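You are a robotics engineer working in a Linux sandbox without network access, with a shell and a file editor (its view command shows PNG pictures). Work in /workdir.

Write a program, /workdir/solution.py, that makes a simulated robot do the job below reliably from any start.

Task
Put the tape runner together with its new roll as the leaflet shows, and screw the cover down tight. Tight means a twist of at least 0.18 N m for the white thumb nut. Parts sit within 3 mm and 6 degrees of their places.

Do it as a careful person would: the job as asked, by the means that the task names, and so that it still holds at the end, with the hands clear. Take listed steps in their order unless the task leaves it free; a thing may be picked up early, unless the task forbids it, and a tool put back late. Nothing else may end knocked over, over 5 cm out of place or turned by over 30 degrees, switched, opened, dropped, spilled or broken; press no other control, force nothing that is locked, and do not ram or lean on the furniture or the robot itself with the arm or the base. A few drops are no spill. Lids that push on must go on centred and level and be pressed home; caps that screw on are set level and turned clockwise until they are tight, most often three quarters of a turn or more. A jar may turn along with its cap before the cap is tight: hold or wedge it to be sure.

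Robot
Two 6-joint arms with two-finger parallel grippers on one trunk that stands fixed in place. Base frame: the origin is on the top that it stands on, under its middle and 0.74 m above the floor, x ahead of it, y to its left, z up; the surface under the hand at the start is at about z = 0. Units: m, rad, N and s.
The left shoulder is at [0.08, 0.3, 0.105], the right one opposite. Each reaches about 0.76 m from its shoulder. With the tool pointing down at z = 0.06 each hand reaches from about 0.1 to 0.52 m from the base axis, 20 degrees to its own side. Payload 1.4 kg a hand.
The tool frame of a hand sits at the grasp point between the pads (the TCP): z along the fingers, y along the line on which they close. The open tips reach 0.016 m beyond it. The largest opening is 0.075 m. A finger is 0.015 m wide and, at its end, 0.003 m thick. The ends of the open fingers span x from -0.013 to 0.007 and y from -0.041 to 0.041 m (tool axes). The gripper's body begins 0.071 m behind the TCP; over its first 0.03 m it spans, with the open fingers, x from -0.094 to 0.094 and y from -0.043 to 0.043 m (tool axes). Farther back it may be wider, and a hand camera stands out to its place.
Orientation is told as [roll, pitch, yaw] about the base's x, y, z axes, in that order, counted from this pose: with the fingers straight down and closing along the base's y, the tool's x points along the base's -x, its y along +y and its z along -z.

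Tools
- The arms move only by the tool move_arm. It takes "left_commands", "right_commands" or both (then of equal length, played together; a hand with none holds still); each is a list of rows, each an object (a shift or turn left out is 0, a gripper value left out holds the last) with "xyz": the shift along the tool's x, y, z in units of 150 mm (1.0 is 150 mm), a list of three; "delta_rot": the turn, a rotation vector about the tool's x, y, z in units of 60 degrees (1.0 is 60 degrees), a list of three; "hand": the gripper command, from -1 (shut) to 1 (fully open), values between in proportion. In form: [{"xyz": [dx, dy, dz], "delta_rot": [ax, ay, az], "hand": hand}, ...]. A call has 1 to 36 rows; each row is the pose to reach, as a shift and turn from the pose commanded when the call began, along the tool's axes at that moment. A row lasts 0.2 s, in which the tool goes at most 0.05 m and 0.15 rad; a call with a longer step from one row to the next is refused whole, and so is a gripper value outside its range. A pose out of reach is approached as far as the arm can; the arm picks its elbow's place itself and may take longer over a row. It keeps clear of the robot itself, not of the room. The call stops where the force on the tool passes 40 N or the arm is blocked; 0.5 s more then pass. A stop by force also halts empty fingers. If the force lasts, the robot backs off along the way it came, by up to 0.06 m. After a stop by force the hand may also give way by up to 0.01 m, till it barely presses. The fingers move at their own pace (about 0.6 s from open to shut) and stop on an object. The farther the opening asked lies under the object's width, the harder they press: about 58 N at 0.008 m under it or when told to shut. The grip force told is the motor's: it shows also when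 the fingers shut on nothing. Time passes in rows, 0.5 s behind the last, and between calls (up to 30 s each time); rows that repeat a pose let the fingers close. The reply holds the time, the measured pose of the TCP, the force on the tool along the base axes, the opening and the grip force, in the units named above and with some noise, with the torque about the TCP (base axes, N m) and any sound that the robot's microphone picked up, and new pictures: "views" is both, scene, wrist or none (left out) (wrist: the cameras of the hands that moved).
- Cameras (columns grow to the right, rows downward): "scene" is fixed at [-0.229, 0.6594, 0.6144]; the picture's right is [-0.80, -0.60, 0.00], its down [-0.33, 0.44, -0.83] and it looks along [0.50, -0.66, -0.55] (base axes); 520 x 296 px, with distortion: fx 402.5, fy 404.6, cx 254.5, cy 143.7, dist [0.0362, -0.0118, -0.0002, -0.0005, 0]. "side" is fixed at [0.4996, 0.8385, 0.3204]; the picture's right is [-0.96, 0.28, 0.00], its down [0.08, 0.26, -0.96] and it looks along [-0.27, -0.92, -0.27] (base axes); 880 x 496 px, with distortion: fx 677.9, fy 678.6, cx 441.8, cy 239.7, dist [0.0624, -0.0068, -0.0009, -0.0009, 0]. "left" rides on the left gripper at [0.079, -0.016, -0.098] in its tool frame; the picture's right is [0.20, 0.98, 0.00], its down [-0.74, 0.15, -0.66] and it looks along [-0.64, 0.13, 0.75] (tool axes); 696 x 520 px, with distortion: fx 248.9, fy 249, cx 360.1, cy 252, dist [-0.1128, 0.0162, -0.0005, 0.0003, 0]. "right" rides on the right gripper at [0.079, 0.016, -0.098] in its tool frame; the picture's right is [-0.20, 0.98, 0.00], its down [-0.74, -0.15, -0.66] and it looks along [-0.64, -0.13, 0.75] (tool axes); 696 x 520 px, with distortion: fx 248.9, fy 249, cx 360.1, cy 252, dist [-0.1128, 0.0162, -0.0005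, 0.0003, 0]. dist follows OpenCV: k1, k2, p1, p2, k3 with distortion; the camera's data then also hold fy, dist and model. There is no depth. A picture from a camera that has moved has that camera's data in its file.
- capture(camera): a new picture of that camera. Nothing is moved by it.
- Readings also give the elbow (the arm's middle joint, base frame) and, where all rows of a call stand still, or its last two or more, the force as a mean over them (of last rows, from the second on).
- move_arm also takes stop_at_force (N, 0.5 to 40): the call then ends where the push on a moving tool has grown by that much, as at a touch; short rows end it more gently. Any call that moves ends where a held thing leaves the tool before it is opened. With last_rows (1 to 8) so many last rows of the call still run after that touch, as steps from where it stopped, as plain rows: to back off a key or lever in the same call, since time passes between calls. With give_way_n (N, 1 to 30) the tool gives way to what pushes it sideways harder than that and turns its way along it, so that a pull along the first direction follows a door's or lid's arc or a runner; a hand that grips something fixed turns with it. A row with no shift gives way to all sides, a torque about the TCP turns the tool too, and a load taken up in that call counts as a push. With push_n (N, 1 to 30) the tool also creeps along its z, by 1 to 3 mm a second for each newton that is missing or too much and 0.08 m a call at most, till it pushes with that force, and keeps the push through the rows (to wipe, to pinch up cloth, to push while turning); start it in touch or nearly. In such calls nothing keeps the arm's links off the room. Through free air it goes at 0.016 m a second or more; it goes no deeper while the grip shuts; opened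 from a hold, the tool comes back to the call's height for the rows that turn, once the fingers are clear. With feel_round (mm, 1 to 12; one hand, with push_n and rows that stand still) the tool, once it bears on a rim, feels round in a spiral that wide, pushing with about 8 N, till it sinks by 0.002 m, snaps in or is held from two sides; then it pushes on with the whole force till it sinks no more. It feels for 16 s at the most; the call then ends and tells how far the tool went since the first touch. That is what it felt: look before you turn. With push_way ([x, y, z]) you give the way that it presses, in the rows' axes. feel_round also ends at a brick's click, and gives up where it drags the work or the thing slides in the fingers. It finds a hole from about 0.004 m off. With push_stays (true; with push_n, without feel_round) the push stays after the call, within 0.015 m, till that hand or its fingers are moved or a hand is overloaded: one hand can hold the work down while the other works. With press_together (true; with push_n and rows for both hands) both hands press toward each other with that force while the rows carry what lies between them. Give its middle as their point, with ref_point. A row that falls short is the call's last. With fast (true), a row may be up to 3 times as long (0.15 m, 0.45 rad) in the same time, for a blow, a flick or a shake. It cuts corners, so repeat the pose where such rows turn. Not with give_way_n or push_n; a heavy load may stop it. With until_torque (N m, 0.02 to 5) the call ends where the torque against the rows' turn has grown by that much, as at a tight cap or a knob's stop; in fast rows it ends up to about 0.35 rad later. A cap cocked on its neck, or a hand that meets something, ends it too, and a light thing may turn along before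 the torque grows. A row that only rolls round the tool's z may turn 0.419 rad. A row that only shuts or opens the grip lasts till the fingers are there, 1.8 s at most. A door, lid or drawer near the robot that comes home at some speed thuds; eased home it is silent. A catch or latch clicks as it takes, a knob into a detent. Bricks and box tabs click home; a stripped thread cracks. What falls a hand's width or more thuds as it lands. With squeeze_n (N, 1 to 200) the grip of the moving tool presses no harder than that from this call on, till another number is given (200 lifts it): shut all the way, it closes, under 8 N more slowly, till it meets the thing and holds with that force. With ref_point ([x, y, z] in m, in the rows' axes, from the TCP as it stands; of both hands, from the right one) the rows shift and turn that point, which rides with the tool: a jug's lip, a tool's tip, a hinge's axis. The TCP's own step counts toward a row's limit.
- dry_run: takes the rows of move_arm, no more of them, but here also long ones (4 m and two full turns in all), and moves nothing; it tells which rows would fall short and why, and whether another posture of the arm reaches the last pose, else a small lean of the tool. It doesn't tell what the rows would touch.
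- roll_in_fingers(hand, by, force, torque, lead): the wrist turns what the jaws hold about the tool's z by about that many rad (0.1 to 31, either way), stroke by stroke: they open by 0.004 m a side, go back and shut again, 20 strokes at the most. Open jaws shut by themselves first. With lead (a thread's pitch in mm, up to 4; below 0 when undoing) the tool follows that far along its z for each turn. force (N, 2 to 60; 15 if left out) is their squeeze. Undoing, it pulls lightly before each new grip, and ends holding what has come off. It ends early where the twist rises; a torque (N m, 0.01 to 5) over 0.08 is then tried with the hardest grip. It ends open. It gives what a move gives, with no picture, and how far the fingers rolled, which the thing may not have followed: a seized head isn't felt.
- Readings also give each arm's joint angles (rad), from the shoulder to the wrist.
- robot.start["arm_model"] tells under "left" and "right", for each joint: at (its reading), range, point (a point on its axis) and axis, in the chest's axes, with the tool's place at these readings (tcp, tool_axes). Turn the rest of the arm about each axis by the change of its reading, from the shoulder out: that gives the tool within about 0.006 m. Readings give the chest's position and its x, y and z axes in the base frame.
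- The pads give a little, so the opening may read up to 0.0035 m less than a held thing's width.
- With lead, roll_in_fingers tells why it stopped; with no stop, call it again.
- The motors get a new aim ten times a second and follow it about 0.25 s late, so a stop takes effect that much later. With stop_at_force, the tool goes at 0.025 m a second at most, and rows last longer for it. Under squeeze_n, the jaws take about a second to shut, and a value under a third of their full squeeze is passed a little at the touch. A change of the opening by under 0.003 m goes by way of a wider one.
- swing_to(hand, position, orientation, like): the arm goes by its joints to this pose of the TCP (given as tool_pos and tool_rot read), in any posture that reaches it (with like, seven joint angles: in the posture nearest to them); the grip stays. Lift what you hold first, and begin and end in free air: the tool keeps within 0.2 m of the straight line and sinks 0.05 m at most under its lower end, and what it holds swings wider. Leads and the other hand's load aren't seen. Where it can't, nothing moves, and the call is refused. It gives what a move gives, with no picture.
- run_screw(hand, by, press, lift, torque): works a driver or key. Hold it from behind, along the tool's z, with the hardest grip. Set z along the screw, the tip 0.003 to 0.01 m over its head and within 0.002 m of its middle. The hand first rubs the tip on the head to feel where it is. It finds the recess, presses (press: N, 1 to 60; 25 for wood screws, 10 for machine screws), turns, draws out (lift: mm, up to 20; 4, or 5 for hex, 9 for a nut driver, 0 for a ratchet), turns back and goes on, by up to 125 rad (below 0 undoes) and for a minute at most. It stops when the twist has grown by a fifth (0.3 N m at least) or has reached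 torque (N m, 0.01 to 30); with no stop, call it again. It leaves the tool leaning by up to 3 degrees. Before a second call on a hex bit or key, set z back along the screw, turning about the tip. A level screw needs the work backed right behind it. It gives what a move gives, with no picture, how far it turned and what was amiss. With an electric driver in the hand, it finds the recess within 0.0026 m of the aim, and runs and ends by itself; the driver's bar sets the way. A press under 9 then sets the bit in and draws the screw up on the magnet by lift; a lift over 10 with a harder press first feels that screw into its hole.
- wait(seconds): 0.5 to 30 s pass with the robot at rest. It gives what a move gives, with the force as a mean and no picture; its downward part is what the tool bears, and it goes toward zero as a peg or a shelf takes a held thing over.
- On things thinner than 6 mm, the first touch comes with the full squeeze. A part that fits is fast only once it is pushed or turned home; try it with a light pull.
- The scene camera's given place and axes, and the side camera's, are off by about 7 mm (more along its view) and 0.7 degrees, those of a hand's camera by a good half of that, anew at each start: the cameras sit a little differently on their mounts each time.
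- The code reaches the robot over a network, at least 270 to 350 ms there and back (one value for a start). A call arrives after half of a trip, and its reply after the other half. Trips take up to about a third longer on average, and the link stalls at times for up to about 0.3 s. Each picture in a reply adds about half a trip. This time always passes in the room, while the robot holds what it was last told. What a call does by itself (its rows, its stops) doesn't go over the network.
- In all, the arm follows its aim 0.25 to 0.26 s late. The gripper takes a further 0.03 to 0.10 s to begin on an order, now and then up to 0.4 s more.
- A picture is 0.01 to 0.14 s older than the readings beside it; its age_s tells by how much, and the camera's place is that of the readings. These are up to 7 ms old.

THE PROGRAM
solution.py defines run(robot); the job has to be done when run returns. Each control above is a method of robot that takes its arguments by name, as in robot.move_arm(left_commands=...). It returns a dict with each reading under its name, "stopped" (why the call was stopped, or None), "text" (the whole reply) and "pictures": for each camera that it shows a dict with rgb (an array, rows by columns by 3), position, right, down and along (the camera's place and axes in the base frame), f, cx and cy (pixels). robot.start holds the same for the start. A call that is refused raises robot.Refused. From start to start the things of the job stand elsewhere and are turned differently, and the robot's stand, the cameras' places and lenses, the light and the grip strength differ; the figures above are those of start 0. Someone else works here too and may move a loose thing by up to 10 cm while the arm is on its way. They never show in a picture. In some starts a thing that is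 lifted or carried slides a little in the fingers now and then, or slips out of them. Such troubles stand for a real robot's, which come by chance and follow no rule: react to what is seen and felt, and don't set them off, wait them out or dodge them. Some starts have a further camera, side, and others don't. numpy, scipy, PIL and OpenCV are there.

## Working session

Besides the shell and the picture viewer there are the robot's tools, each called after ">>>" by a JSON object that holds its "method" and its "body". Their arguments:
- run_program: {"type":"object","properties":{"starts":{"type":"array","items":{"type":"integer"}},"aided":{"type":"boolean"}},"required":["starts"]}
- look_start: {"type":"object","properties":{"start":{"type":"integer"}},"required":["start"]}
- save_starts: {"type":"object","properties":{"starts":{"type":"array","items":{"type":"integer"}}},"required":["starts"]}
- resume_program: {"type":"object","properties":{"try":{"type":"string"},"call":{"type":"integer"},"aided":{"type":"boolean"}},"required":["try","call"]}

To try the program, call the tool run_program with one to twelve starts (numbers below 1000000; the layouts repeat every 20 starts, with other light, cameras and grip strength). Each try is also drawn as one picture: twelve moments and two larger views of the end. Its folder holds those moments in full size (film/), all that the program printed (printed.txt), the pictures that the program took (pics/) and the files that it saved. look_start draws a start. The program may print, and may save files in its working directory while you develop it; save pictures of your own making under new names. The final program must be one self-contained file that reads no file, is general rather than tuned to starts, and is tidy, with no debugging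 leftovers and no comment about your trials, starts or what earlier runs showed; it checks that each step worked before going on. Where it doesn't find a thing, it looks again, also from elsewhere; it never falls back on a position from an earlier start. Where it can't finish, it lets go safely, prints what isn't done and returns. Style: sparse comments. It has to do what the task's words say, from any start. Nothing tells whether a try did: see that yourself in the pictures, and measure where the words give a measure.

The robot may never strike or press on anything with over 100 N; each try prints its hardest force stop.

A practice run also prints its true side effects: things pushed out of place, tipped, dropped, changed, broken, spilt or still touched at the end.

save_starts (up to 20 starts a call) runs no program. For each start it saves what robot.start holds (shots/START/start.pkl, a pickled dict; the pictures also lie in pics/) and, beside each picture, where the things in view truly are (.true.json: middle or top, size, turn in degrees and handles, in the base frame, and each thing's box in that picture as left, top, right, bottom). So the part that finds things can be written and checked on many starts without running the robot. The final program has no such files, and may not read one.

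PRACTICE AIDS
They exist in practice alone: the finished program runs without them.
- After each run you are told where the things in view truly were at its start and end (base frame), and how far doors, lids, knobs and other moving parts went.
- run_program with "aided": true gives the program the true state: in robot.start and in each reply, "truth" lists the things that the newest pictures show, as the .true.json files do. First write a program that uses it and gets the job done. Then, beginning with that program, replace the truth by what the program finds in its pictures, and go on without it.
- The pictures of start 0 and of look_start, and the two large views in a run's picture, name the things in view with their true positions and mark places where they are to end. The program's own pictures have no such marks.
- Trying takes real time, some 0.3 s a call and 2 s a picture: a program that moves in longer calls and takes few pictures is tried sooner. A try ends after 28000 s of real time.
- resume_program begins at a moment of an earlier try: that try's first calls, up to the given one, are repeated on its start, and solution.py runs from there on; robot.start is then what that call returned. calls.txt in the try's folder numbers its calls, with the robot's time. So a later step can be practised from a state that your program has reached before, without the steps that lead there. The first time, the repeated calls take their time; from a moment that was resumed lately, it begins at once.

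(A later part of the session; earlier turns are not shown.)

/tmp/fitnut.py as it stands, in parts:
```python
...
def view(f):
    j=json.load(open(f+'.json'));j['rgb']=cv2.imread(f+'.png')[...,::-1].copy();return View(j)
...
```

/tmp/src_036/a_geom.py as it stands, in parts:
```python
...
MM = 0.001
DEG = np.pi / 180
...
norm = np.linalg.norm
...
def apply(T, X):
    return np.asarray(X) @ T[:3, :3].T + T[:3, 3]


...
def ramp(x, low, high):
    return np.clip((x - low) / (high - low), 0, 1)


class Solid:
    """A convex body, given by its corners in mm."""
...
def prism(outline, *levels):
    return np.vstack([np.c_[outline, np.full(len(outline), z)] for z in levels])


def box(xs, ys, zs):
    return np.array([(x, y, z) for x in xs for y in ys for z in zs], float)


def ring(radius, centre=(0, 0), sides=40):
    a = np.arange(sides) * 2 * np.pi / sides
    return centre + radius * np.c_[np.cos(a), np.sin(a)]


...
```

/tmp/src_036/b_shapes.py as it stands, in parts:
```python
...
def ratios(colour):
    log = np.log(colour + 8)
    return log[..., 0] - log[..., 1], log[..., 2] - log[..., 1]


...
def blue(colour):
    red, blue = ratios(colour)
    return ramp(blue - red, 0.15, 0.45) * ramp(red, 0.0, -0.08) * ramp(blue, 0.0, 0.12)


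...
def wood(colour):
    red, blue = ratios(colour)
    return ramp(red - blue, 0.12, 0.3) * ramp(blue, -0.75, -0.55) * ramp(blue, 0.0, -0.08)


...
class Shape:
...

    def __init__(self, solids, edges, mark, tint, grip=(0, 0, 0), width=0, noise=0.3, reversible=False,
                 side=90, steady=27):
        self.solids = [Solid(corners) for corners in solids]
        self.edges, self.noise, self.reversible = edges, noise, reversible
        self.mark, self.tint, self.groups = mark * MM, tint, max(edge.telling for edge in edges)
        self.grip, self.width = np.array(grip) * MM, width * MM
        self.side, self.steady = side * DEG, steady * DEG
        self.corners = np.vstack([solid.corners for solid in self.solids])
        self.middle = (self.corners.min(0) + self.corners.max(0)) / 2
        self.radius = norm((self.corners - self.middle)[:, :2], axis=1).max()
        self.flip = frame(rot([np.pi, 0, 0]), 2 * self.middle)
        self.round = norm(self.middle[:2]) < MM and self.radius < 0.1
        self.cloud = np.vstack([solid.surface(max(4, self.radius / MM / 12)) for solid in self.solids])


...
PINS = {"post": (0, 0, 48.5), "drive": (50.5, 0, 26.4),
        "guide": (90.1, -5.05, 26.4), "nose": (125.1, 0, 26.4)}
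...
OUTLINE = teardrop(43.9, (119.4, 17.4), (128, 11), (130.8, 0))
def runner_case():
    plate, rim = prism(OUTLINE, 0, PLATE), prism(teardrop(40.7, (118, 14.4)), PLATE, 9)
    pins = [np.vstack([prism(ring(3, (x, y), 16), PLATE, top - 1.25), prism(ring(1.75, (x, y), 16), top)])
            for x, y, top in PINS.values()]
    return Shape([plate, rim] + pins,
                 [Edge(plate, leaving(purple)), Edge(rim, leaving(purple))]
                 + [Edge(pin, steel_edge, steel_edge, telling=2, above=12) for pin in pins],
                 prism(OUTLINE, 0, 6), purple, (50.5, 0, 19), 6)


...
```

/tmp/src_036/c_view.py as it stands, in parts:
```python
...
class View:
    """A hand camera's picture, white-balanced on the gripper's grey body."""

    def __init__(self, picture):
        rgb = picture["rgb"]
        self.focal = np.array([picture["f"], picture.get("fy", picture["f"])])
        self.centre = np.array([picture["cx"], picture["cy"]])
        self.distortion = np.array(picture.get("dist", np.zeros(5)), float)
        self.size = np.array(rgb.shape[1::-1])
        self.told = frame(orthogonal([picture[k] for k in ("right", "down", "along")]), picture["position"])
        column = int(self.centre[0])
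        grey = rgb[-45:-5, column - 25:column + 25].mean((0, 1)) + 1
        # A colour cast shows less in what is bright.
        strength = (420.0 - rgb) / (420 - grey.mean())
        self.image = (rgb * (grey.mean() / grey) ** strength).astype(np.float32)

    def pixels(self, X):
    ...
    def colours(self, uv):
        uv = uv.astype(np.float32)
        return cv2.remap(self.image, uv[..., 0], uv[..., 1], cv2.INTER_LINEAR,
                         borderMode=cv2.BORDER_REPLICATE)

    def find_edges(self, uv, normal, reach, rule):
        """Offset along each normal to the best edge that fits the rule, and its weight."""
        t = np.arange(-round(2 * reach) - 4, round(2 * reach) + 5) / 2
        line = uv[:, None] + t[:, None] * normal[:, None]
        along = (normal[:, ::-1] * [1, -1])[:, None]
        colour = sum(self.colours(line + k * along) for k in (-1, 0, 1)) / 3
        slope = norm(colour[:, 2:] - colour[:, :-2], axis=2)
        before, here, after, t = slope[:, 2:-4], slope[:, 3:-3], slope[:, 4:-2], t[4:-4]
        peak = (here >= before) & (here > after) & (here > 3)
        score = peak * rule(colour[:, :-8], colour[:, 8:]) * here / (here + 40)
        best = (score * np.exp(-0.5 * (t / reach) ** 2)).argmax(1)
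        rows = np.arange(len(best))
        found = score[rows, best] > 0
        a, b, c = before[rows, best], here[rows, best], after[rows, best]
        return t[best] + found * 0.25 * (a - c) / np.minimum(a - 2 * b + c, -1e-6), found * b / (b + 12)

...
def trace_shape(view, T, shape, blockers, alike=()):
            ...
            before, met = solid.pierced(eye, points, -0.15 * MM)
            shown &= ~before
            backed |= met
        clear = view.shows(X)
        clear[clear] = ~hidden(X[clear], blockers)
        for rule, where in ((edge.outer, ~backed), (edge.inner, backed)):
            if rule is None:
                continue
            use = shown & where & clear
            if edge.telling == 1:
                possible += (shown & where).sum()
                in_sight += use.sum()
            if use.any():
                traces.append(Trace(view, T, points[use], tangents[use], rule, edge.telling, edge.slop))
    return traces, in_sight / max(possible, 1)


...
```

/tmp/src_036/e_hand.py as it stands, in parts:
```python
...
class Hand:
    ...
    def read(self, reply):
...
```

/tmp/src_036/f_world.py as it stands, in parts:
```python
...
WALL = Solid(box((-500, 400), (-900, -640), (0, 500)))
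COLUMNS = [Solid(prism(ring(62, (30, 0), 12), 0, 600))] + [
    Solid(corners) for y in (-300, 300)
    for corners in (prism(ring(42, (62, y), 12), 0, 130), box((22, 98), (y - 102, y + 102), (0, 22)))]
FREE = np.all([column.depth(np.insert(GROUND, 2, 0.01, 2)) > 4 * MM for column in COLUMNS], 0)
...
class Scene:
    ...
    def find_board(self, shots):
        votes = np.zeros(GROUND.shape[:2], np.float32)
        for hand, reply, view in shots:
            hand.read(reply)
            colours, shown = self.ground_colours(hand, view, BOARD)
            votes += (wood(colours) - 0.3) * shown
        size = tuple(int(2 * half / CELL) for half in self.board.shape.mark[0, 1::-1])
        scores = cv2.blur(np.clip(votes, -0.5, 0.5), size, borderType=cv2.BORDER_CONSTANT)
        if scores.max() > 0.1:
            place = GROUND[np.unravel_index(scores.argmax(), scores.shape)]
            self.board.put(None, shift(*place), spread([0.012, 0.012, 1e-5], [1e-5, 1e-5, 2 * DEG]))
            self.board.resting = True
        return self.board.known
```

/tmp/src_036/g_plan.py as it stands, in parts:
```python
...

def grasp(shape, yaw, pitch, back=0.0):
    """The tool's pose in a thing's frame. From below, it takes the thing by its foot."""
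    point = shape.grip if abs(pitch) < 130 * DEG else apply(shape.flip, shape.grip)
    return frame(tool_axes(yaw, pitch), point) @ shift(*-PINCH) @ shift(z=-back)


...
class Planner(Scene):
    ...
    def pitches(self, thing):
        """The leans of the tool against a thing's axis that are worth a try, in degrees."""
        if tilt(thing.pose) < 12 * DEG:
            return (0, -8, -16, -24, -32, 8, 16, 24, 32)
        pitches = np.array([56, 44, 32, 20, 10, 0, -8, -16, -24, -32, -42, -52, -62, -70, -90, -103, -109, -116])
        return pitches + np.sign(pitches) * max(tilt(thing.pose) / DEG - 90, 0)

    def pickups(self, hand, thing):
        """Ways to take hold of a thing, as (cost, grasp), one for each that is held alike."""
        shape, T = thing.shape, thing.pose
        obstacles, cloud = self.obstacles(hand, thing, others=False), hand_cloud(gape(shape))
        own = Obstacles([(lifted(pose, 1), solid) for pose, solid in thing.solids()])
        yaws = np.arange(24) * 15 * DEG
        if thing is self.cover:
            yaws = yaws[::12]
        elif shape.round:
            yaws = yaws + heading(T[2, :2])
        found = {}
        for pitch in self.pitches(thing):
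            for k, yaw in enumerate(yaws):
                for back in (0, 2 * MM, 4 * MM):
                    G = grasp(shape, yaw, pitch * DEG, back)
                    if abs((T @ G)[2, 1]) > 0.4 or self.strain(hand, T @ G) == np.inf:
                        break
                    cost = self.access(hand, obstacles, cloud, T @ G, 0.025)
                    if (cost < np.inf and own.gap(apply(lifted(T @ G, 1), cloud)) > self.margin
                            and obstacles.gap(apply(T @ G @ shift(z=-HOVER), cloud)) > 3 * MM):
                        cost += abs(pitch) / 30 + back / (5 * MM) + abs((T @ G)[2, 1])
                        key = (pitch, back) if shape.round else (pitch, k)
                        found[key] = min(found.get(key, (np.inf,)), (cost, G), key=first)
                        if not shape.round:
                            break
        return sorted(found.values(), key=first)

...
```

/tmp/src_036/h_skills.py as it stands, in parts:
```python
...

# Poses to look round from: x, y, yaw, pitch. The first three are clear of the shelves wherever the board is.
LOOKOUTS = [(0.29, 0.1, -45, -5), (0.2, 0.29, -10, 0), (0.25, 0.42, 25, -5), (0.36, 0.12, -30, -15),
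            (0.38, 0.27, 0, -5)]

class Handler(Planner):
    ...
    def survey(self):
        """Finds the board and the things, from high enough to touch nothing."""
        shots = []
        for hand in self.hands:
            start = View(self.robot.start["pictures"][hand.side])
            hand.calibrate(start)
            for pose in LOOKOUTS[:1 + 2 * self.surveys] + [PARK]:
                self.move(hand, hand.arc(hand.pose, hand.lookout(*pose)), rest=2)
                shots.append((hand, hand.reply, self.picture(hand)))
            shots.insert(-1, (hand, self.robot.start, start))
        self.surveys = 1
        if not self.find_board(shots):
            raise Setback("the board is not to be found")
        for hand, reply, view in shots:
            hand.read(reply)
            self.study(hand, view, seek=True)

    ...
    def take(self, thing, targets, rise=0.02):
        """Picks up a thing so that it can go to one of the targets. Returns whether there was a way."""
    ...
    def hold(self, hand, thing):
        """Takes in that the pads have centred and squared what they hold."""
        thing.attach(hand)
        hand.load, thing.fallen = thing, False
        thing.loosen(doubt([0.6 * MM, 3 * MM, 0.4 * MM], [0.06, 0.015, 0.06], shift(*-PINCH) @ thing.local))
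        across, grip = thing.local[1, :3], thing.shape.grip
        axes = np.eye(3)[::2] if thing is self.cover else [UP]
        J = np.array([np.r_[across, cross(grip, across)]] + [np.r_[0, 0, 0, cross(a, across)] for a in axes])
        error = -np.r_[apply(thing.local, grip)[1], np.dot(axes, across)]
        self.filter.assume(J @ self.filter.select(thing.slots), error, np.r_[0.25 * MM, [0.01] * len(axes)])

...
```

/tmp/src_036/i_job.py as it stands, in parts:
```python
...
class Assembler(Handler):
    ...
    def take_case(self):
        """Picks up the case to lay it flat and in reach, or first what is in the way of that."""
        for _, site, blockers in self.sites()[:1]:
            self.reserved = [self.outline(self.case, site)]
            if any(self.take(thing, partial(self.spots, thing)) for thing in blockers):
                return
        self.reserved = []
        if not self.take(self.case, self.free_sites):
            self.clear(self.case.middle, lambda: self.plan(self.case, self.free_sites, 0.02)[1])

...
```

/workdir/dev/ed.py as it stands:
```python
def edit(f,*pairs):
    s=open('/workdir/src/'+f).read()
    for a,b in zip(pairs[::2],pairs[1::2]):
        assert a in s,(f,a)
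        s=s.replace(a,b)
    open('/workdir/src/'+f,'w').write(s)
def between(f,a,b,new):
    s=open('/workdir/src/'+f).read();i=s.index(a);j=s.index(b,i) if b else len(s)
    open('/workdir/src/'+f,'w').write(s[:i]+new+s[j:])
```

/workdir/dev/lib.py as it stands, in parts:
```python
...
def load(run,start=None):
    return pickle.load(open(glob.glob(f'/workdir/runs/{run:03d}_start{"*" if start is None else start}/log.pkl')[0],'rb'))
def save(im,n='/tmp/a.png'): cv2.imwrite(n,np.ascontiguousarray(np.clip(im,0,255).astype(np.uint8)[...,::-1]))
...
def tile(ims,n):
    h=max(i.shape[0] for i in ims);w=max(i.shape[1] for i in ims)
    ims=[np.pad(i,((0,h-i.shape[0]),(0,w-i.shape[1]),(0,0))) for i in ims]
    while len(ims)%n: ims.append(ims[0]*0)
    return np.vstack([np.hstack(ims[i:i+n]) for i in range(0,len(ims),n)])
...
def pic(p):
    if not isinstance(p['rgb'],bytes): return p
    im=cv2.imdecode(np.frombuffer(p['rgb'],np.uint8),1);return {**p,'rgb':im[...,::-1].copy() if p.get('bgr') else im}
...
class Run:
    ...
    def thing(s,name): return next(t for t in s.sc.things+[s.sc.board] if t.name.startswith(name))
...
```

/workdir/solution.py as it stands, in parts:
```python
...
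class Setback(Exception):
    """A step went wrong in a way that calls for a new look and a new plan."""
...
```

```bash
cd /workdir; export OMP_NUM_THREADS=1; python - <<'E'
exec(open('dev/ed.py').read())
edit('f_world.py','''COLUMNS = [Solid(prism(ring(62, (30, 0), 12), 0, 600))] + [
    Solid(corners) for y in (-300, 300)
    for corners in (prism(ring(42, (62, y), 12), 0, 130), box((22, 98), (y - 102, y + 102), (0, 22)))]''',
'''TRUNK = Solid(np.vstack([prism(ring(80, (-10, 0), 16), 0, 70), prism(ring(50, (-130, 0), 16), 500)]))
COLUMNS = [TRUNK] + [Solid(corners) for y in (-300, 300) for corners in (
    prism(ring(42, (62, y), 12), 0, 130), box((22, 98), (y - 102, y + 102), (0, 22)))]''',
'''            votes += (wood(colours) - 0.3) * shown''','''            votes += (wood(colours) - 0.3) * shown * (colours.min(-1) < view.white)''')
edit('b_shapes.py','''grip=(0, 0, 0), width=0''','''grips=(0, 0, 0), width=0''',
'''self.grip, self.width = np.array(grip) * MM, width * MM''','''self.grips, self.width = np.atleast_2d(grips) * MM, width * MM''',
'''prism(OUTLINE, 0, 6), purple, (50.5, 0, 19), 6)''','''prism(OUTLINE, 0, 6), purple, [(*PINS[pin][:2], 19) for pin in ("drive", "post", "guide", "nose")], 6)''')
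edit('g_plan.py','''def grasp(shape, yaw, pitch, back=0.0):''','''def grasp(shape, yaw, pitch, back=0.0, grip=0):''',
'''    point = shape.grip if abs(pitch) < 130 * DEG else apply(shape.flip, shape.grip)''','''    point = shape.grips[grip] if abs(pitch) < 130 * DEG else apply(shape.flip, shape.grips[grip])''',
'''        for pitch in self.pitches(thing):
            for k, yaw in enumerate(yaws):
                for back in (0, 2 * MM, 4 * MM):
                    G = grasp(shape, yaw, pitch * DEG, back)''','''        for grip, pitch in product(range(len(shape.grips)), self.pitches(thing)):
            for k, yaw in enumerate(yaws):
                for back in (0, 2 * MM, 4 * MM):
                    G = grasp(shape, yaw, pitch * DEG, back, grip)''',
'''cost += abs(pitch) / 30 + back / (5 * MM) + abs((T @ G)[2, 1])
                        key = (pitch, back) if shape.round else (pitch, k)''','''cost += abs(pitch) / 30 + back / (5 * MM) + abs((T @ G)[2, 1]) + 2 * np.sqrt(grip)
                        key = (pitch, back) if shape.round else (pitch, k, grip)''')
edit('h_skills.py','''        across, grip = thing.local[1, :3], thing.shape.grip
''','''        across, grip = thing.local[1, :3], min(thing.shape.grips, key=lambda point: norm(apply(thing.local, point)))
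''')
edit('i_job.py','''        if not self.take(self.case, self.free_sites):
            self.clear''','''        if not (self.take(self.case, self.free_sites) or self.take(self.case, partial(self.spots, self.case))):
            self.clear''')
edit('c_view.py','''"""A hand camera's picture, white-balanced on the gripper's grey body."""''','''"""A hand camera's picture, white-balanced on the gripper's grey body and dimmed if that is too bright."""''',
'''        strength = (420.0 - rgb) / (420 - grey.mean())
        self.image = (rgb * (grey.mean() / grey) ** strength).astype(np.float32)
''','''        strength = (420.0 - rgb) / (420 - grey.mean()) * ramp(rgb.min(-1, keepdims=True), 255.0, 235.0)
        gain = min(1, 70 / grey.mean())
        self.image, self.white = (gain * rgb * (grey.mean() / grey) ** strength).astype(np.float32), gain * 244
''',
'''    def find_edges(self''','''    def washed_out(self, X):
        """Whether the picture is all white round these points."""
        return (self.colours(self.pixels(X)[:, None] + ring(1.5, sides=4)) > self.white).all((1, 2))

    def find_edges(self''',
'''            use = shown & where & clear
            if edge.telling == 1:
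                possible += (shown & where).sum()
''','''            if rule in (white_edge, steel_edge):
                where = where & ~view.washed_out(X)
            use = shown & where & clear
            if edge.telling == 1:
                possible += (shown & where).sum()
''')
E
dev/build.sh dev; sed -n '/def pixels/,/def rays/p' src/c_view.py | head -5
```

```text
2295 solution.py
    def pixels(self, X):
        xy = X[..., :2] / np.maximum(X[..., 2:], 0.005)
        x, y = xy[..., 0], xy[..., 1]
        r2 = x * x + y * y
        k1, k2, p1, p2 = self.distortion[:4]
```

>>> {"method": "run_program", "body": {"starts": [217,216,1043], "aided": true}}

```text
start 217: the program ran to its end; ended at 2274 s after 1298 calls; force stops 0; side effects: none; picture: runs/041_start217/film.png
truly, at the start (base frame, m): tape runner case middle [0.214, -0.02, 0.033], turned -37.0 degrees; large drive wheel middle [0.168, 0.149, 0.02], turned -157.0 degrees; small drive wheel middle [0.364, 0.192, 0.021], turned 79.0 degrees; new tape roll middle [0.319, 0.309, 0.008], turned -133.0 degrees; red winding spool middle [0.332, 0.128, 0.016], turned -157.0 degrees; black nose roller middle [0.234, -0.267, 0.018], turned 51.0 degrees; green guide roller middle [0.24, -0.153, 0.018], turned 61.0 degrees; tape runner cover middle [0.387, -0.197, 0.031], turned 103.0 degrees; white thumb nut middle [0.235, -0.211, 0.015], turned 11.0 degrees; leaflet middle [0.582, -0.079, 0.133], turned -89.0 degrees; runner project board middle [0.312, -0.042, 0.004], turned -91.0 degrees
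truly, at the end (base frame, m): tape runner case middle [0.232, 0.014, 0.033], turned 80.0 degrees; large drive wheel middle [0.24, 0.056, 0.026], turned 145.0 degrees; small drive wheel middle [0.23, 0.007, 0.026], turned 39.0 degrees; new tape roll middle [0.24, 0.056, 0.026], turned 8.0 degrees; red winding spool middle [0.23, 0.008, 0.026], turned 163.0 degrees; black nose roller middle [0.233, -0.266, 0.018], turned 51.0 degrees; green guide roller middle [0.24, -0.152, 0.018], turned 61.0 degrees; tape runner cover middle [0.387, -0.197, 0.031], turned 103.0 degrees; white thumb nut middle [0.234, -0.21, 0.015], turned 11.0 degrees; runner project board middle [0.312, -0.042, 0.004], turned -91.0 degrees; yellow gift box middle [0.32, 0.718, 0.035], turned -81.0 degrees; leaflet middle [0.582, -0.079, 0.133], turned -89.0 degrees
Setback: the tape roll is not between the fingers.
Setback: the tape roll is not between the fingers.
Setback: the tape roll is not between the fingers.
Setback: the tape roll is not in sight.
Setback: the tape roll is not in sight.
Setback: the case is not in sight.
Not done: fitting the tape roll, fitting the guide roller, fitting the nose roller, fitting the cover, fitting the thumb nut, tightening the thumb nut
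calls 1298 pics 541 cpu 350

start 216: the program ran to its end; ended at 750 s after 364 calls; force stops 0; side effects: none; picture: runs/041_start216/film.png
truly, at the start (base frame, m): tape runner case middle [0.197, -0.037, 0.031], turned -12.0 degrees; large drive wheel middle [0.214, 0.279, 0.019], turned -28.0 degrees; small drive wheel middle [0.444, 0.103, 0.021], turned 36.0 degrees; new tape roll middle [0.355, 0.186, 0.016], turned 84.0 degrees; red winding spool middle [0.231, 0.089, 0.016], turned -168.0 degrees; black nose roller middle [0.241, -0.315, 0.01], turned 21.0 degrees; green guide roller middle [0.27, -0.144, 0.018], turned -91.0 degrees; tape runner cover middle [0.445, -0.071, 0.031], turned -90.0 degrees; white thumb nut middle [0.342, -0.147, 0.015], turned -118.0 degrees; runner project board middle [0.37, 0.04, 0.004], turned -90.0 degrees; leaflet middle [0.634, 0.102, 0.133], turned -91.0 degrees
truly, at the end (base frame, m): tape runner case middle [0.282, -0.027, 0.033], turned -85.0 degrees; large drive wheel middle [0.287, -0.07, 0.026], turned 128.0 degrees; small drive wheel middle [0.282, -0.019, 0.026], turned -3.0 degrees; new tape roll middle [0.287, -0.07, 0.026], turned 30.0 degrees; red winding spool middle [0.282, -0.019, 0.026], turned -177.0 degrees; black nose roller middle [0.275, 0.054, 0.023], turned 161.0 degrees; green guide roller middle [0.283, 0.02, 0.023], turned -25.0 degrees; tape runner cover middle [0.283, -0.026, 0.035], turned -85.0 degrees; white thumb nut middle [0.287, -0.07, 0.051], turned -148.0 degrees; runner project board middle [0.37, 0.04, 0.004], turned -90.0 degrees
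Setback: the right hand was stopped: stopped in row 13 (right hand): the held thing left the tool; the commanded pose is now the measured one.
The case has slipped out.
The thumb nut takes 0.33 N m more than in running down.
The tape runner is put together and its cover is screwed down tight.
calls 364 pics 109 cpu 76

start 1043: the program ran to its end; ended at 231 s after 126 calls; force stops 0; side effects: none; picture: runs/041_start1043/film.png
truly, at the start (base frame, m): tape runner case middle [0.217, 0.188, 0.033], turned -1.0 degrees; large drive wheel middle [0.471, 0.277, 0.021], turned -107.0 degrees; small drive wheel middle [0.327, 0.079, 0.021], turned -60.0 degrees; new tape roll middle [0.339, 0.436, 0.016], turned 28.0 degrees; red winding spool middle [0.41, 0.113, 0.016], turned 86.0 degrees; black nose roller middle [0.271, -0.071, 0.018], turned 19.0 degrees; green guide roller middle [0.45, 0.146, 0.018], turned -44.0 degrees; tape runner cover middle [0.373, -0.061, 0.031], turned -86.0 degrees; white thumb nut middle [0.286, -0.193, 0.007], turned 51.0 degrees; runner project board middle [0.363, 0.214, 0.004], turned -90.0 degrees; leaflet middle [0.633, 0.186, 0.133], turned -93.0 degrees
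truly, at the end (base frame, m): tape runner case middle [0.217, 0.188, 0.033], turned -1.0 degrees; large drive wheel middle [0.471, 0.277, 0.021], turned -107.0 degrees; small drive wheel middle [0.327, 0.079, 0.021], turned -60.0 degrees; new tape roll middle [0.339, 0.436, 0.016], turned 28.0 degrees; red winding spool middle [0.41, 0.113, 0.016], turned 86.0 degrees; black nose roller middle [0.271, -0.071, 0.018], turned 19.0 degrees; green guide roller middle [0.45, 0.146, 0.018], turned -44.0 degrees; tape runner cover middle [0.373, -0.061, 0.031], turned -86.0 degrees; white thumb nut middle [0.286, -0.193, 0.007], turned 51.0 degrees; runner project board middle [0.363, 0.214, 0.004], turned -90.0 degrees; leaflet middle [0.633, 0.186, 0.133], turned -93.0 degrees
ow the measured o
Setback: the board is not to be found.
Setback: the right hand was stopped: stopped in row 8 (right hand): the arm was blocked (forearm on something outside); the commanded pose is now the measured o
Setback: the board is not to be found.
Setback: the right hand was stopped: stopped in row 8 (right hand): the arm was blocked (forearm on something outside); the commanded pose is now the measured o
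Setback: the right hand was stopped: stopped in row 8 (right hand): the arm was blocked (forearm on something outside); the commanded pose is now the measured o
Setback: the right hand was stopped: stopped in row 8 (right hand): the arm was blocked (forearm on something outside); the commanded pose is now the measured o
Not done: fitting the small wheel, fitting the large wheel, fitting the spool, fitting the tape roll, fitting the guide roller, fitting the nose roller, fitting
calls 126 pics 50 cpu 5
```

```bash
cd /workdir; cp /tmp/solution_036.py solution.py; head -60 runs/041_start1043/trace.txt | cut -c1-260; grep -c "Setback.*blocked" runs/041_start1043/trace.txt
```

```text
#0 step
#0 survey
   1 mv l n9 at [289. 100. 140.] short [1.  0.3 0.1] [-0.1 -0.3 -0. ] F[ 1.7 -0.9  1.8] T0.00 w74.8   
   3 mv l n12 at [221. 340. 140.] short [-1.4  0.2 -0. ] [-0.1  0.2  0.4] F[2.3 0.2 1.3] T0.00 w74.8   
   5 mv r n8 at [ 291. -100.  139.] short [-0.7 -0.1  1.3] [-0.1 -0.1  0. ] F[-1.2 -0.5 -1.7] T-0.02 w75.0   
   7 mv r n12 at [ 222. -341.  141.] short [-2.1  1.2 -0.7] [0.2 0.2 0.1] F[0.2 0.  0.4] T-0.01 w75.0   
Setback: the board is not to be found.
#8 recover left
   9 mv l n1 at [222. 340. 141.] short [-0.9 -0.4 -0.7] [-0.   0.1 -0. ] F[ 0.2 -0.2 -0.5] T0.00 w74.8   
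#9 recover right
   10 mv r n1 at [ 223. -342.  141.] short [-0.5  0.6 -0.1] [-0.  -0.1  0. ] F[-0.8  1.4 -2.1] T-0.03 w75.0   
#10 step
#10 survey
   11 mv l n12 at [288.  99. 140.] short [ 1.6  1.2 -0.1] [-0.  -0.2 -0.4] F[-1.4  0.5 -1.3] T0.00 w74.8   
   13 mv l n9 at [201. 291. 140.] short [-0.6 -1.4 -0.1] [-0.1  0.1 -0.1] F[-0.8  0.8 -0.8] T0.03 w74.8   
   15 mv l n6 at [249. 420. 140.] short [1.3 0.3 0.1] [-0.  -0.1 -0.1] F[-2.1 -1.  -0.8] T0.03 w74.8   
   17 mv l n4 at [222. 339. 139.] short [-1.9  1.2  1.2] [0.2 0.2 0.1] F[ 1.4 -0.1  0.6] T0.00 w74.8   
   19 mv r n12 at [288. -99. 142.] short [ 2.2 -0.6 -1.5] [-0.1 -0.1  0. ] F[0.2 0.3 0.6] T0.00 w75.0   
   21 mv r n9 at [ 201. -289.  140.] short [-1.2 -1.  -0.2] [0.1 0.2 0.4] F[ 0.9 -0.9  0.5] T-0.01 w75.0   
   23 mv r n6 at [ 246. -395.  145.] short [  4.2 -25.   -5.1] [-4.3  0.3 -4.8] F[-0.2  1.8  0.1] T-0.01 w75.0 stopped in row 8 (right hand): the arm was blocked (forearm on something outside); the commanded pose is now t  
Setback: the right hand was stopped: stopped in row 8 (right hand): the arm was blocked (forearm on something outside); the commanded pose is now the measured one.
#23 recover left
   24 mv l n1 at [222. 338. 138.] short [-0.5  0.8  0.5] [ 0.1 -0.1  0.1] F[0.1 0.7 0.9] T0.01 w74.8   
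#24 recover right
   25 mv r n9 at [ 239. -346.  140.] short [-1.5  2.3  1.9] [0.4 0.3 0.6] F[ 1.  -2.1  0.9] T0.04 w75.0   
   26 mv r n1 at [ 239. -347.  139.] short [-0.4  1.   0.5] [-0.  -0.1  0.3] F[-0.4  1.   1. ] T0.04 w75.0   
#26 step
#26 survey
   27 mv l n12 at [290. 100. 141.] short [ 0.2 -0.1 -1.2] [ 0.2 -0.2 -0.2] F[-1.   2.  -1.9] T0.00 w74.8   
   29 mv l n9 at [201. 291. 139.] short [-1.1 -0.5  1.1] [-0.   0.4 -0.1] F[ 1.4 -0.6  1.1] T0.00 w74.8   
   31 mv l n6 at [250. 419. 139.] short [0.4 0.8 0.7] [-0.1 -0.1 -0.3] F[-1.7 -1.3 -1.1] T0.02 w74.8   
   33 mv l n4 at [221. 340. 140.] short [-0.9 -0.1  0.2] [0.2 0.5 0.3] F[1.5 0.9 0.3] T0.00 w74.8   
   35 mv r n12 at [ 291. -104.  136.] short [-1.3  3.5  3.8] [ 0.7 -0.3  0.2] F[-1.8 -1.1 -0.2] T0.05 w75.0   
   37 mv r n9 at [ 201. -291.  139.] short [-0.7  1.1  1.3] [0.5 0.3 0.5] F[1.2 1.4 0.9] T-0.02 w75.0   
   39 mv r n6 at [ 244. -399.  144.] short [  6.  -20.6  -3.5] [-4.  -0.7 -3.7] F[ 2.2 21.1  5. ] T0.60 w73.9   
   41 mv r n3 at [ 226. -346.  139.] short [-5.6  5.7  1.2] [1.1 0.2 1. ] F[1.4 0.  0.9] T-0.03 w75.1   
Setback: the board is not to be found.
#42 recover left
   43 mv l n1 at [221. 339. 139.] short [-0.1  0.9  0.5] [ 0.1 -0.1  0.2] F[-1.6  0.2 -0.6] T0.04 w74.8   
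#43 recover right
   44 mv r n1 at [ 227. -349.  137.] short [-1.3  3.5  1.5] [ 0.9 -0.   0.6] F[-0.1  0.1  0.1] T0.01 w75.1   
#44 step
#44 survey
   45 mv l n12 at [288. 100. 141.] short [ 1.6 -0.2 -1.3] [ 0.1 -0.1 -0.2] F[0.  0.4 0.4] T-0.03 w74.8   
   47 mv l n9 at [204. 289. 138.] short [-3.6  1.1  1.7] [0.1 0.3 0.1] F[ 1.2 -1.   0.7] T-0.02 w74.8   
   49 mv l n6 at [250. 420. 139.] short [ 0.3 -0.3  1.4] [-0.1 -0.4 -0.2] F[-1.  -0.2 -2.1] T0.02 w74.8   
   51 mv l n4 at [221. 339. 139.] short [-1.2  1.2  0.6] [0.1 0.3 0.3] F[0.  0.2 1.1] T-0.01 w74.8   
   53 mv r n12 at [ 292. -106.  134.] short [-1.9  5.9  5.7] [0.8 0.1 0.9] F[-1.5 -1.  -2.1] T-0.01 w75.1   
   55 mv r n9 at [ 204. -293.  138.] short [-4.1  2.9  2.1] [0.7 0.1 0.6] F[1.4 0.5 0.3] T-0.03 w75.1   
   57 mv r n6 at [ 244. -394.  147.] short [  5.7 -25.5  -6.6] [-4.6 -0.5 -4.6] F[-0.9  3.8 -0.5] T-0.01 w75.1 stopped in row 8 (right hand): the arm was blocked (forearm on something outside); the commanded pose is now t  
Setback: the right hand was stopped: stopped in row 8 (right hand): the arm was blocked (forearm on something outside); the commanded pose is now the measured one.
#57 recover left
   58 mv l n1 at [221. 338. 139.] short [-0.2  0.6  0.4] [0.  0.  0.1] F[-1.7 -0.2 -0.8] T-0.01 w74.8   
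#58 recover right
   59 mv r n9 at [ 239. -350.  137.] short [-0.9  4.1  3.2] [0.5 0.  0.4] F[-0.9  0.9 -0.4] T0.00 w75.1   
   60 mv r n1 at [ 240. -353.  135.] short [-0.6  2.1  1.8] [0.2 0.  0.4] F[-0.2  0.5  0.5] T0.03 w75.1   
#60 step
#60 survey
   61 mv l n12 at [290. 100. 141.] short [-0.1 -0.2 -0.7] [ 0.1  0.1 -0.1] F[-1.2  1.4 -1. ] T0.01 w74.8   
   63 mv l n9 at [201. 290. 139.] short [-1.3  0.3  1.3] [0.  0.3 0.1] F[ 0.5 -0.1  1.2] T0.01 w74.8   
5
```

View /workdir/runs/041_start1043/film.png

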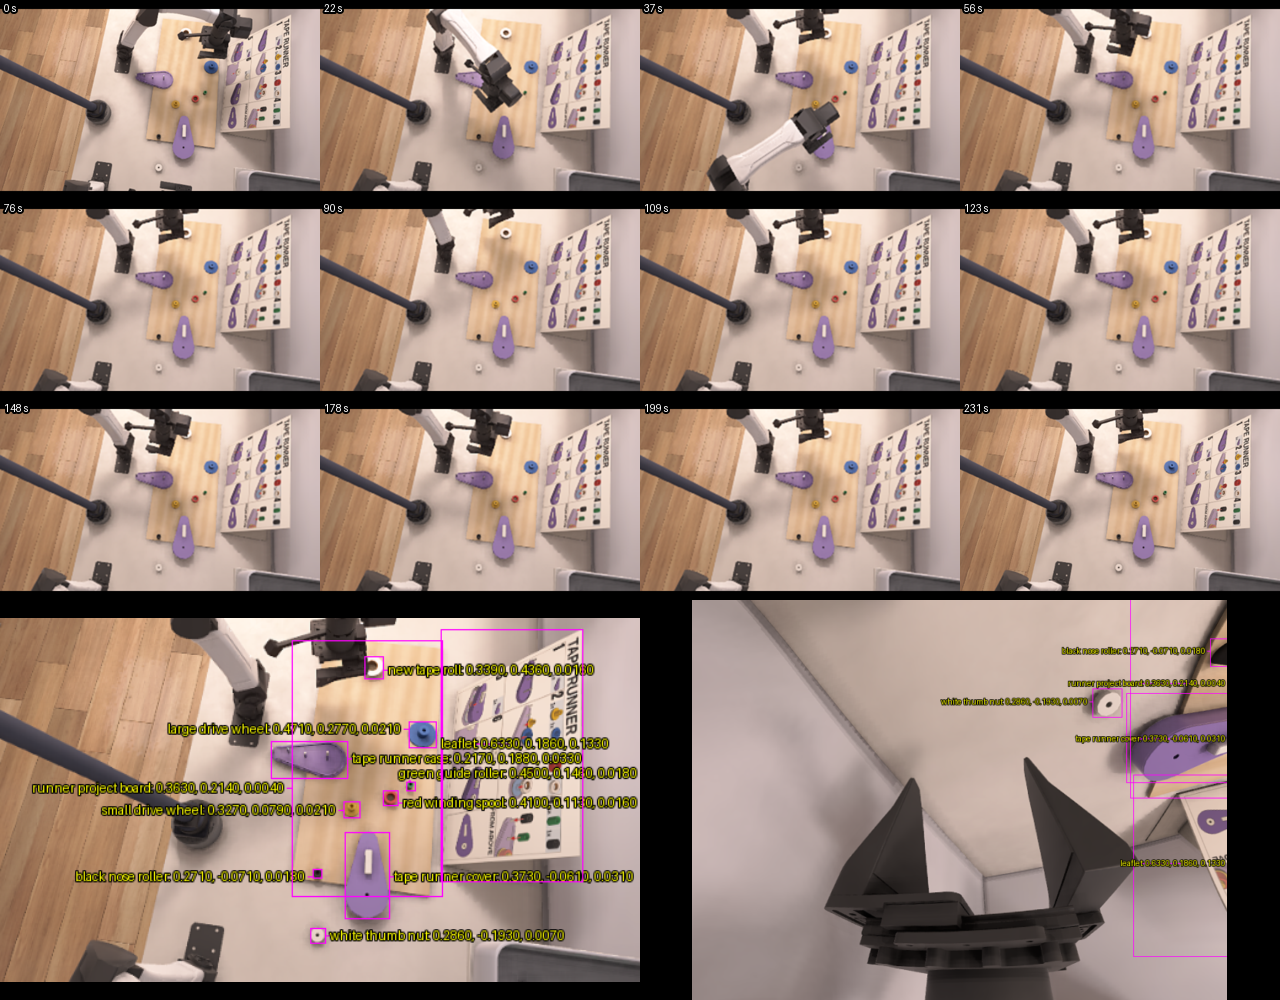

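```bash
cd /workdir; export OMP_NUM_THREADS=1; cat > /tmp/t.py <<'E'
exec(open('/workdir/dev/lib.py').read())
np.set_printoptions(precision=2,suppress=True,linewidth=200)
rows=[]
for run,s,ns in ((41,1043,(2,4,6,8)),(41,217,(2,))):
    log=load(run,s)
    for n in ns:
        side=log[n][1]['camera'];p=pic(log[n][2]['pictures'][side]);v=View(p)
        rows.append(np.hstack([p['rgb'],np.dstack([wood(v.image)*255]*3)]))
        a=p['rgb'][:260].reshape(-1,3).astype(float);r,b=ratios(a)
        print(s,n,side,p['rgb'][-45:-5,335:385].mean((0,1)))
        if side=='left':
          for lo in range(120,255,15):
            m=(a[:,2]>=lo)&(a[:,2]<lo+15)&(a[:,0]-a[:,2]>10)&(a[:,1]>a[:,2]+4)
            if m.sum()>100: print('   ',lo,m.sum(),np.median(a[m],0))
save(cv2.resize(tile(rows,1),None,fx=.55,fy=.55,interpolation=cv2.INTER_AREA))
E
python /tmp/t.py
```

```text
1043 2 left [98.75 89.02 85.72]
    120 983 [196. 159. 129.]
    135 1528 [212. 172. 142.]
    150 2148 [237. 195. 158.]
    165 3982 [252. 211. 172.]
    180 4391 [253. 225. 188.]
    195 10723 [254. 248. 203.]
    210 27209 [254. 254. 220.]
    225 41969 [255. 254. 231.]
    240 9567 [255. 255. 242.]
1043 4 left [82.04 74.38 72.76]
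    120 840 [165. 143. 128.]
    135 2086 [172. 153. 144.]
    150 2861 [229. 189. 157.]
    165 7602 [254. 218. 173.]
    180 11544 [254. 232. 188.]
    195 15554 [255. 245. 202.]
    210 11259 [254. 254. 216.]
    225 9629 [255. 255. 233.]
    240 1934 [255. 255. 242.]
1043 6 right [35.84 31.13 28.64]
1043 8 right [48.68 42.87 39.76]
217 2 left [113.72 105.83 100.37]
    120 1405 [141. 132. 125.]
    135 697 [189. 165. 144.]
    150 733 [213. 184. 157.]
    165 921 [241. 208. 173.]
    180 1853 [254. 234. 187.]
    195 4023 [255. 254. 203.]
    210 3932 [254. 254. 217.]
    225 4610 [254. 254. 233.]
    240 1504 [255. 255. 242.]
```

View /tmp/a.png

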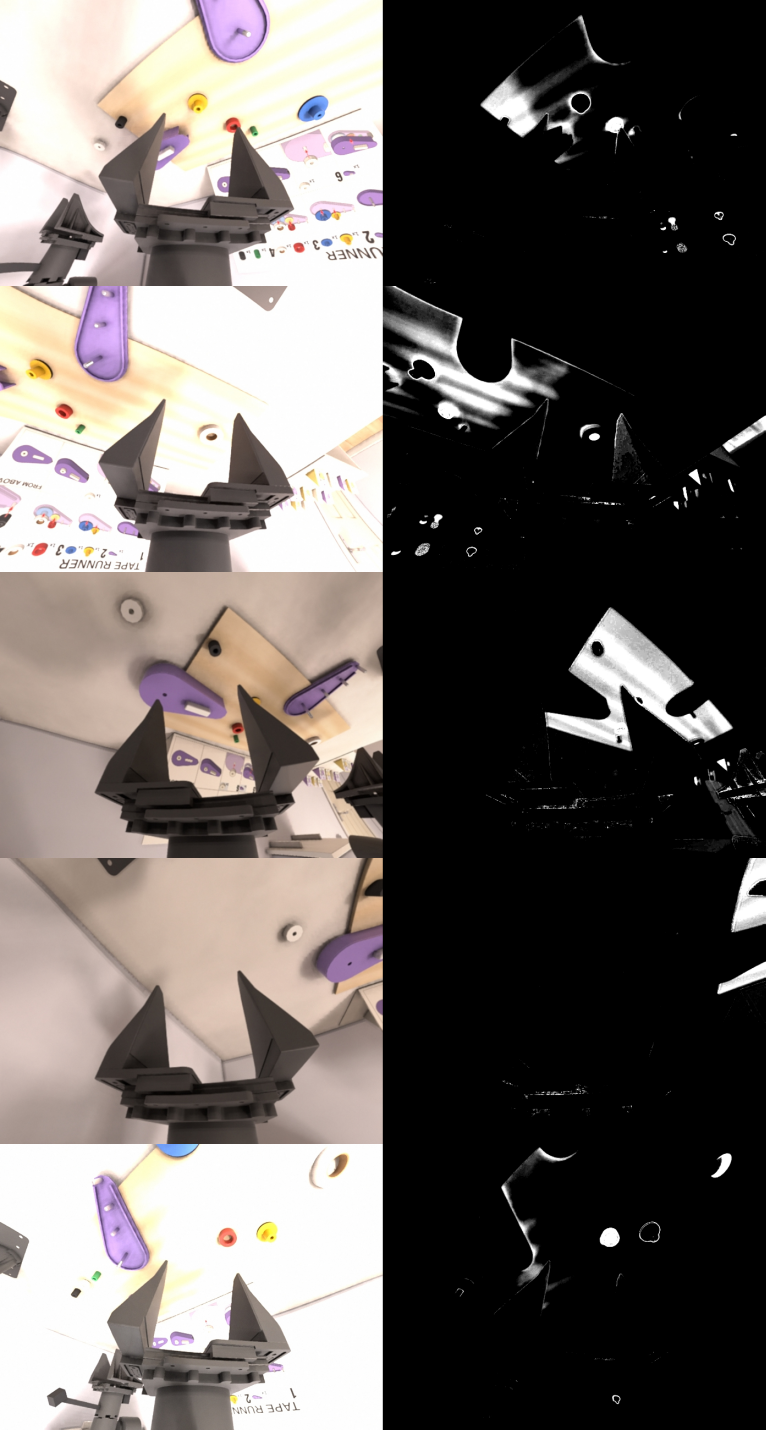

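```bash
cd /workdir; export OMP_NUM_THREADS=1; python - <<'E'
exec(open('dev/ed.py').read())
between('c_view.py','''        strength = (420.0 - rgb)''','''    def pixels''','''        image = rgb * (grey.mean() / grey) ** ((420.0 - rgb) / (420 - grey.mean()))
        # Red clips first; it is guessed from how far green is over blue.
        guess = image[..., 1] * np.clip(image[..., 1] / (image[..., 2] + 1), 1, 1.2)
        image[..., 0] = np.maximum(image[..., 0], guess * (rgb[..., 0] > 250))
        gain = min(1, 70 / grey.mean())
        self.image, self.white = (gain * image).astype(np.float32), gain * 244

''')
edit('h_skills.py','''# Poses to look round from: x, y, yaw, pitch. The first three are clear of the shelves wherever the board is.
LOOKOUTS = [(0.29, 0.1, -45, -5), (0.2, 0.29, -10, 0), (0.25, 0.42, 25, -5), (0.36, 0.12, -30, -15),
            (0.38, 0.27, 0, -5)]''','''# Poses to look round from: x, y, yaw, pitch. The first two are clear of shelves and walls wherever the board is.
LOOKOUTS = [(0.29, 0.1, -45, -5), (0.2, 0.25, -25, 0), (0.25, 0.42, 25, -5), (0.36, 0.12, -30, -15),
            (0.38, 0.27, 0, -5)]''','''LOOKOUTS[:1 + 2 * self.surveys]''','''LOOKOUTS[:1 + self.surveys]''')
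E
grep -n "^#\|Setback\|plan" runs/041_start217/trace.txt | sed -n '1,400p' | awk '/tape roll/{f=1} f' | grep -v "line_up" | head -70 | cut -c1-170
```

```text
180:#115 take_part tape roll
181:#115 take tape roll . 0.0473
182:   plan tape roll cost1.3 left pitch 0->-0 yaw -65->-59 to [241.  41.  17.] 1.1s
187:   plan tape roll cost1.1 left pitch 0->-0 yaw -60->-54 to [241.  41.  17.] 1.1s
192:   plan tape roll cost1.1 left pitch 0->-0 yaw -68->-63 to [241.  41.  17.] 1.2s
195:#125 pick left tape roll [-1.  2. 20.]
198:Setback: the tape roll is not between the fingers.
199:#127 recover left
201:#128 recover right
203:#129 step
210:#135 take_part tape roll
211:#135 take tape roll . 0.0473
212:   plan tape roll cost1.1 left pitch 0->-0 yaw -66->-61 to [242.  41.  17.] 1.1s
215:#137 pick left tape roll [-1.  2. 20.]
218:Setback: the tape roll is not between the fingers.
219:#139 recover left
221:#140 recover right
223:#141 step
230:#147 take_part tape roll
231:#147 take tape roll . 0.0473
232:   plan tape roll cost1.1 left pitch 0->-0 yaw -66->-60 to [242.  41.  17.] 1.1s
237:   plan tape roll cost1.1 left pitch 0->-0 yaw -65->-59 to [242.  41.  17.] 1.1s
242:   plan tape roll cost1.1 left pitch 0->-0 yaw -65->-60 to [242.  41.  17.] 1.2s
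245:#157 pick left tape roll [-1.  2. 20.]
248:Setback: the tape roll is not between the fingers.
249:#159 recover left
251:#160 recover right
253:#161 step
271:#182 take_part tape roll
272:#182 take tape roll . 0.0473
273:   plan tape roll cost1.2 left pitch 0->-0 yaw -63->-72 to [242.  41.  17.] 1.2s
279:   plan tape roll cost1.0 left pitch 0->-0 yaw -58->-68 to [242.  41.  17.] 1.1s
284:   plan tape roll cost1.0 left pitch -0->0 yaw 67->-62 to [242.  41.  17.] 1.1s
287:#193 pick left tape roll [-1. -2. 20.]
293:#198 hold left tape roll
294:#198 step
295:#198 fit_part left
296:#198 present left [242.  41.  17.]
328:#217 release left .
333:#220 step
337:#223 take_part tape roll
338:#223 take tape roll . 0.0473
339:   plan tape roll cost1.2 left pitch 1->0 yaw -67->-67 to [242.  41.  17.] 2.1s
343:#226 pick left tape roll [-1. -2. 20.]
350:#232 hold left tape roll
351:#232 step
352:#232 fit_part left
353:#232 present left [242.  41.  17.]
385:#251 release left .
390:#254 step
394:#257 take_part tape roll
395:#257 take tape roll . 0.0473
396:   plan tape roll cost1.2 left pitch 1->0 yaw -68->-65 to [242.  41.  17.] 2.4s
400:#260 pick left tape roll [-2. -2. 20.]
406:#265 hold left tape roll
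407:#265 step
408:#265 fit_part left
409:#265 present left [242.  41.  17.]
447:#288 release left .
452:#291 step
453:#291 take_part tape roll
454:#291 take tape roll . 0.0473
455:   plan tape roll cost0.8 left pitch 1->0 yaw -58->-58 to [242.  41.  17.] 2.3s
458:#293 pick left tape roll [-1. -2. 20.]
464:#298 hold left tape roll
465:#298 step
466:#298 fit_part left
467:#298 present left [242.  41.  17.]
509:#323 release left .
514:#326 step
```

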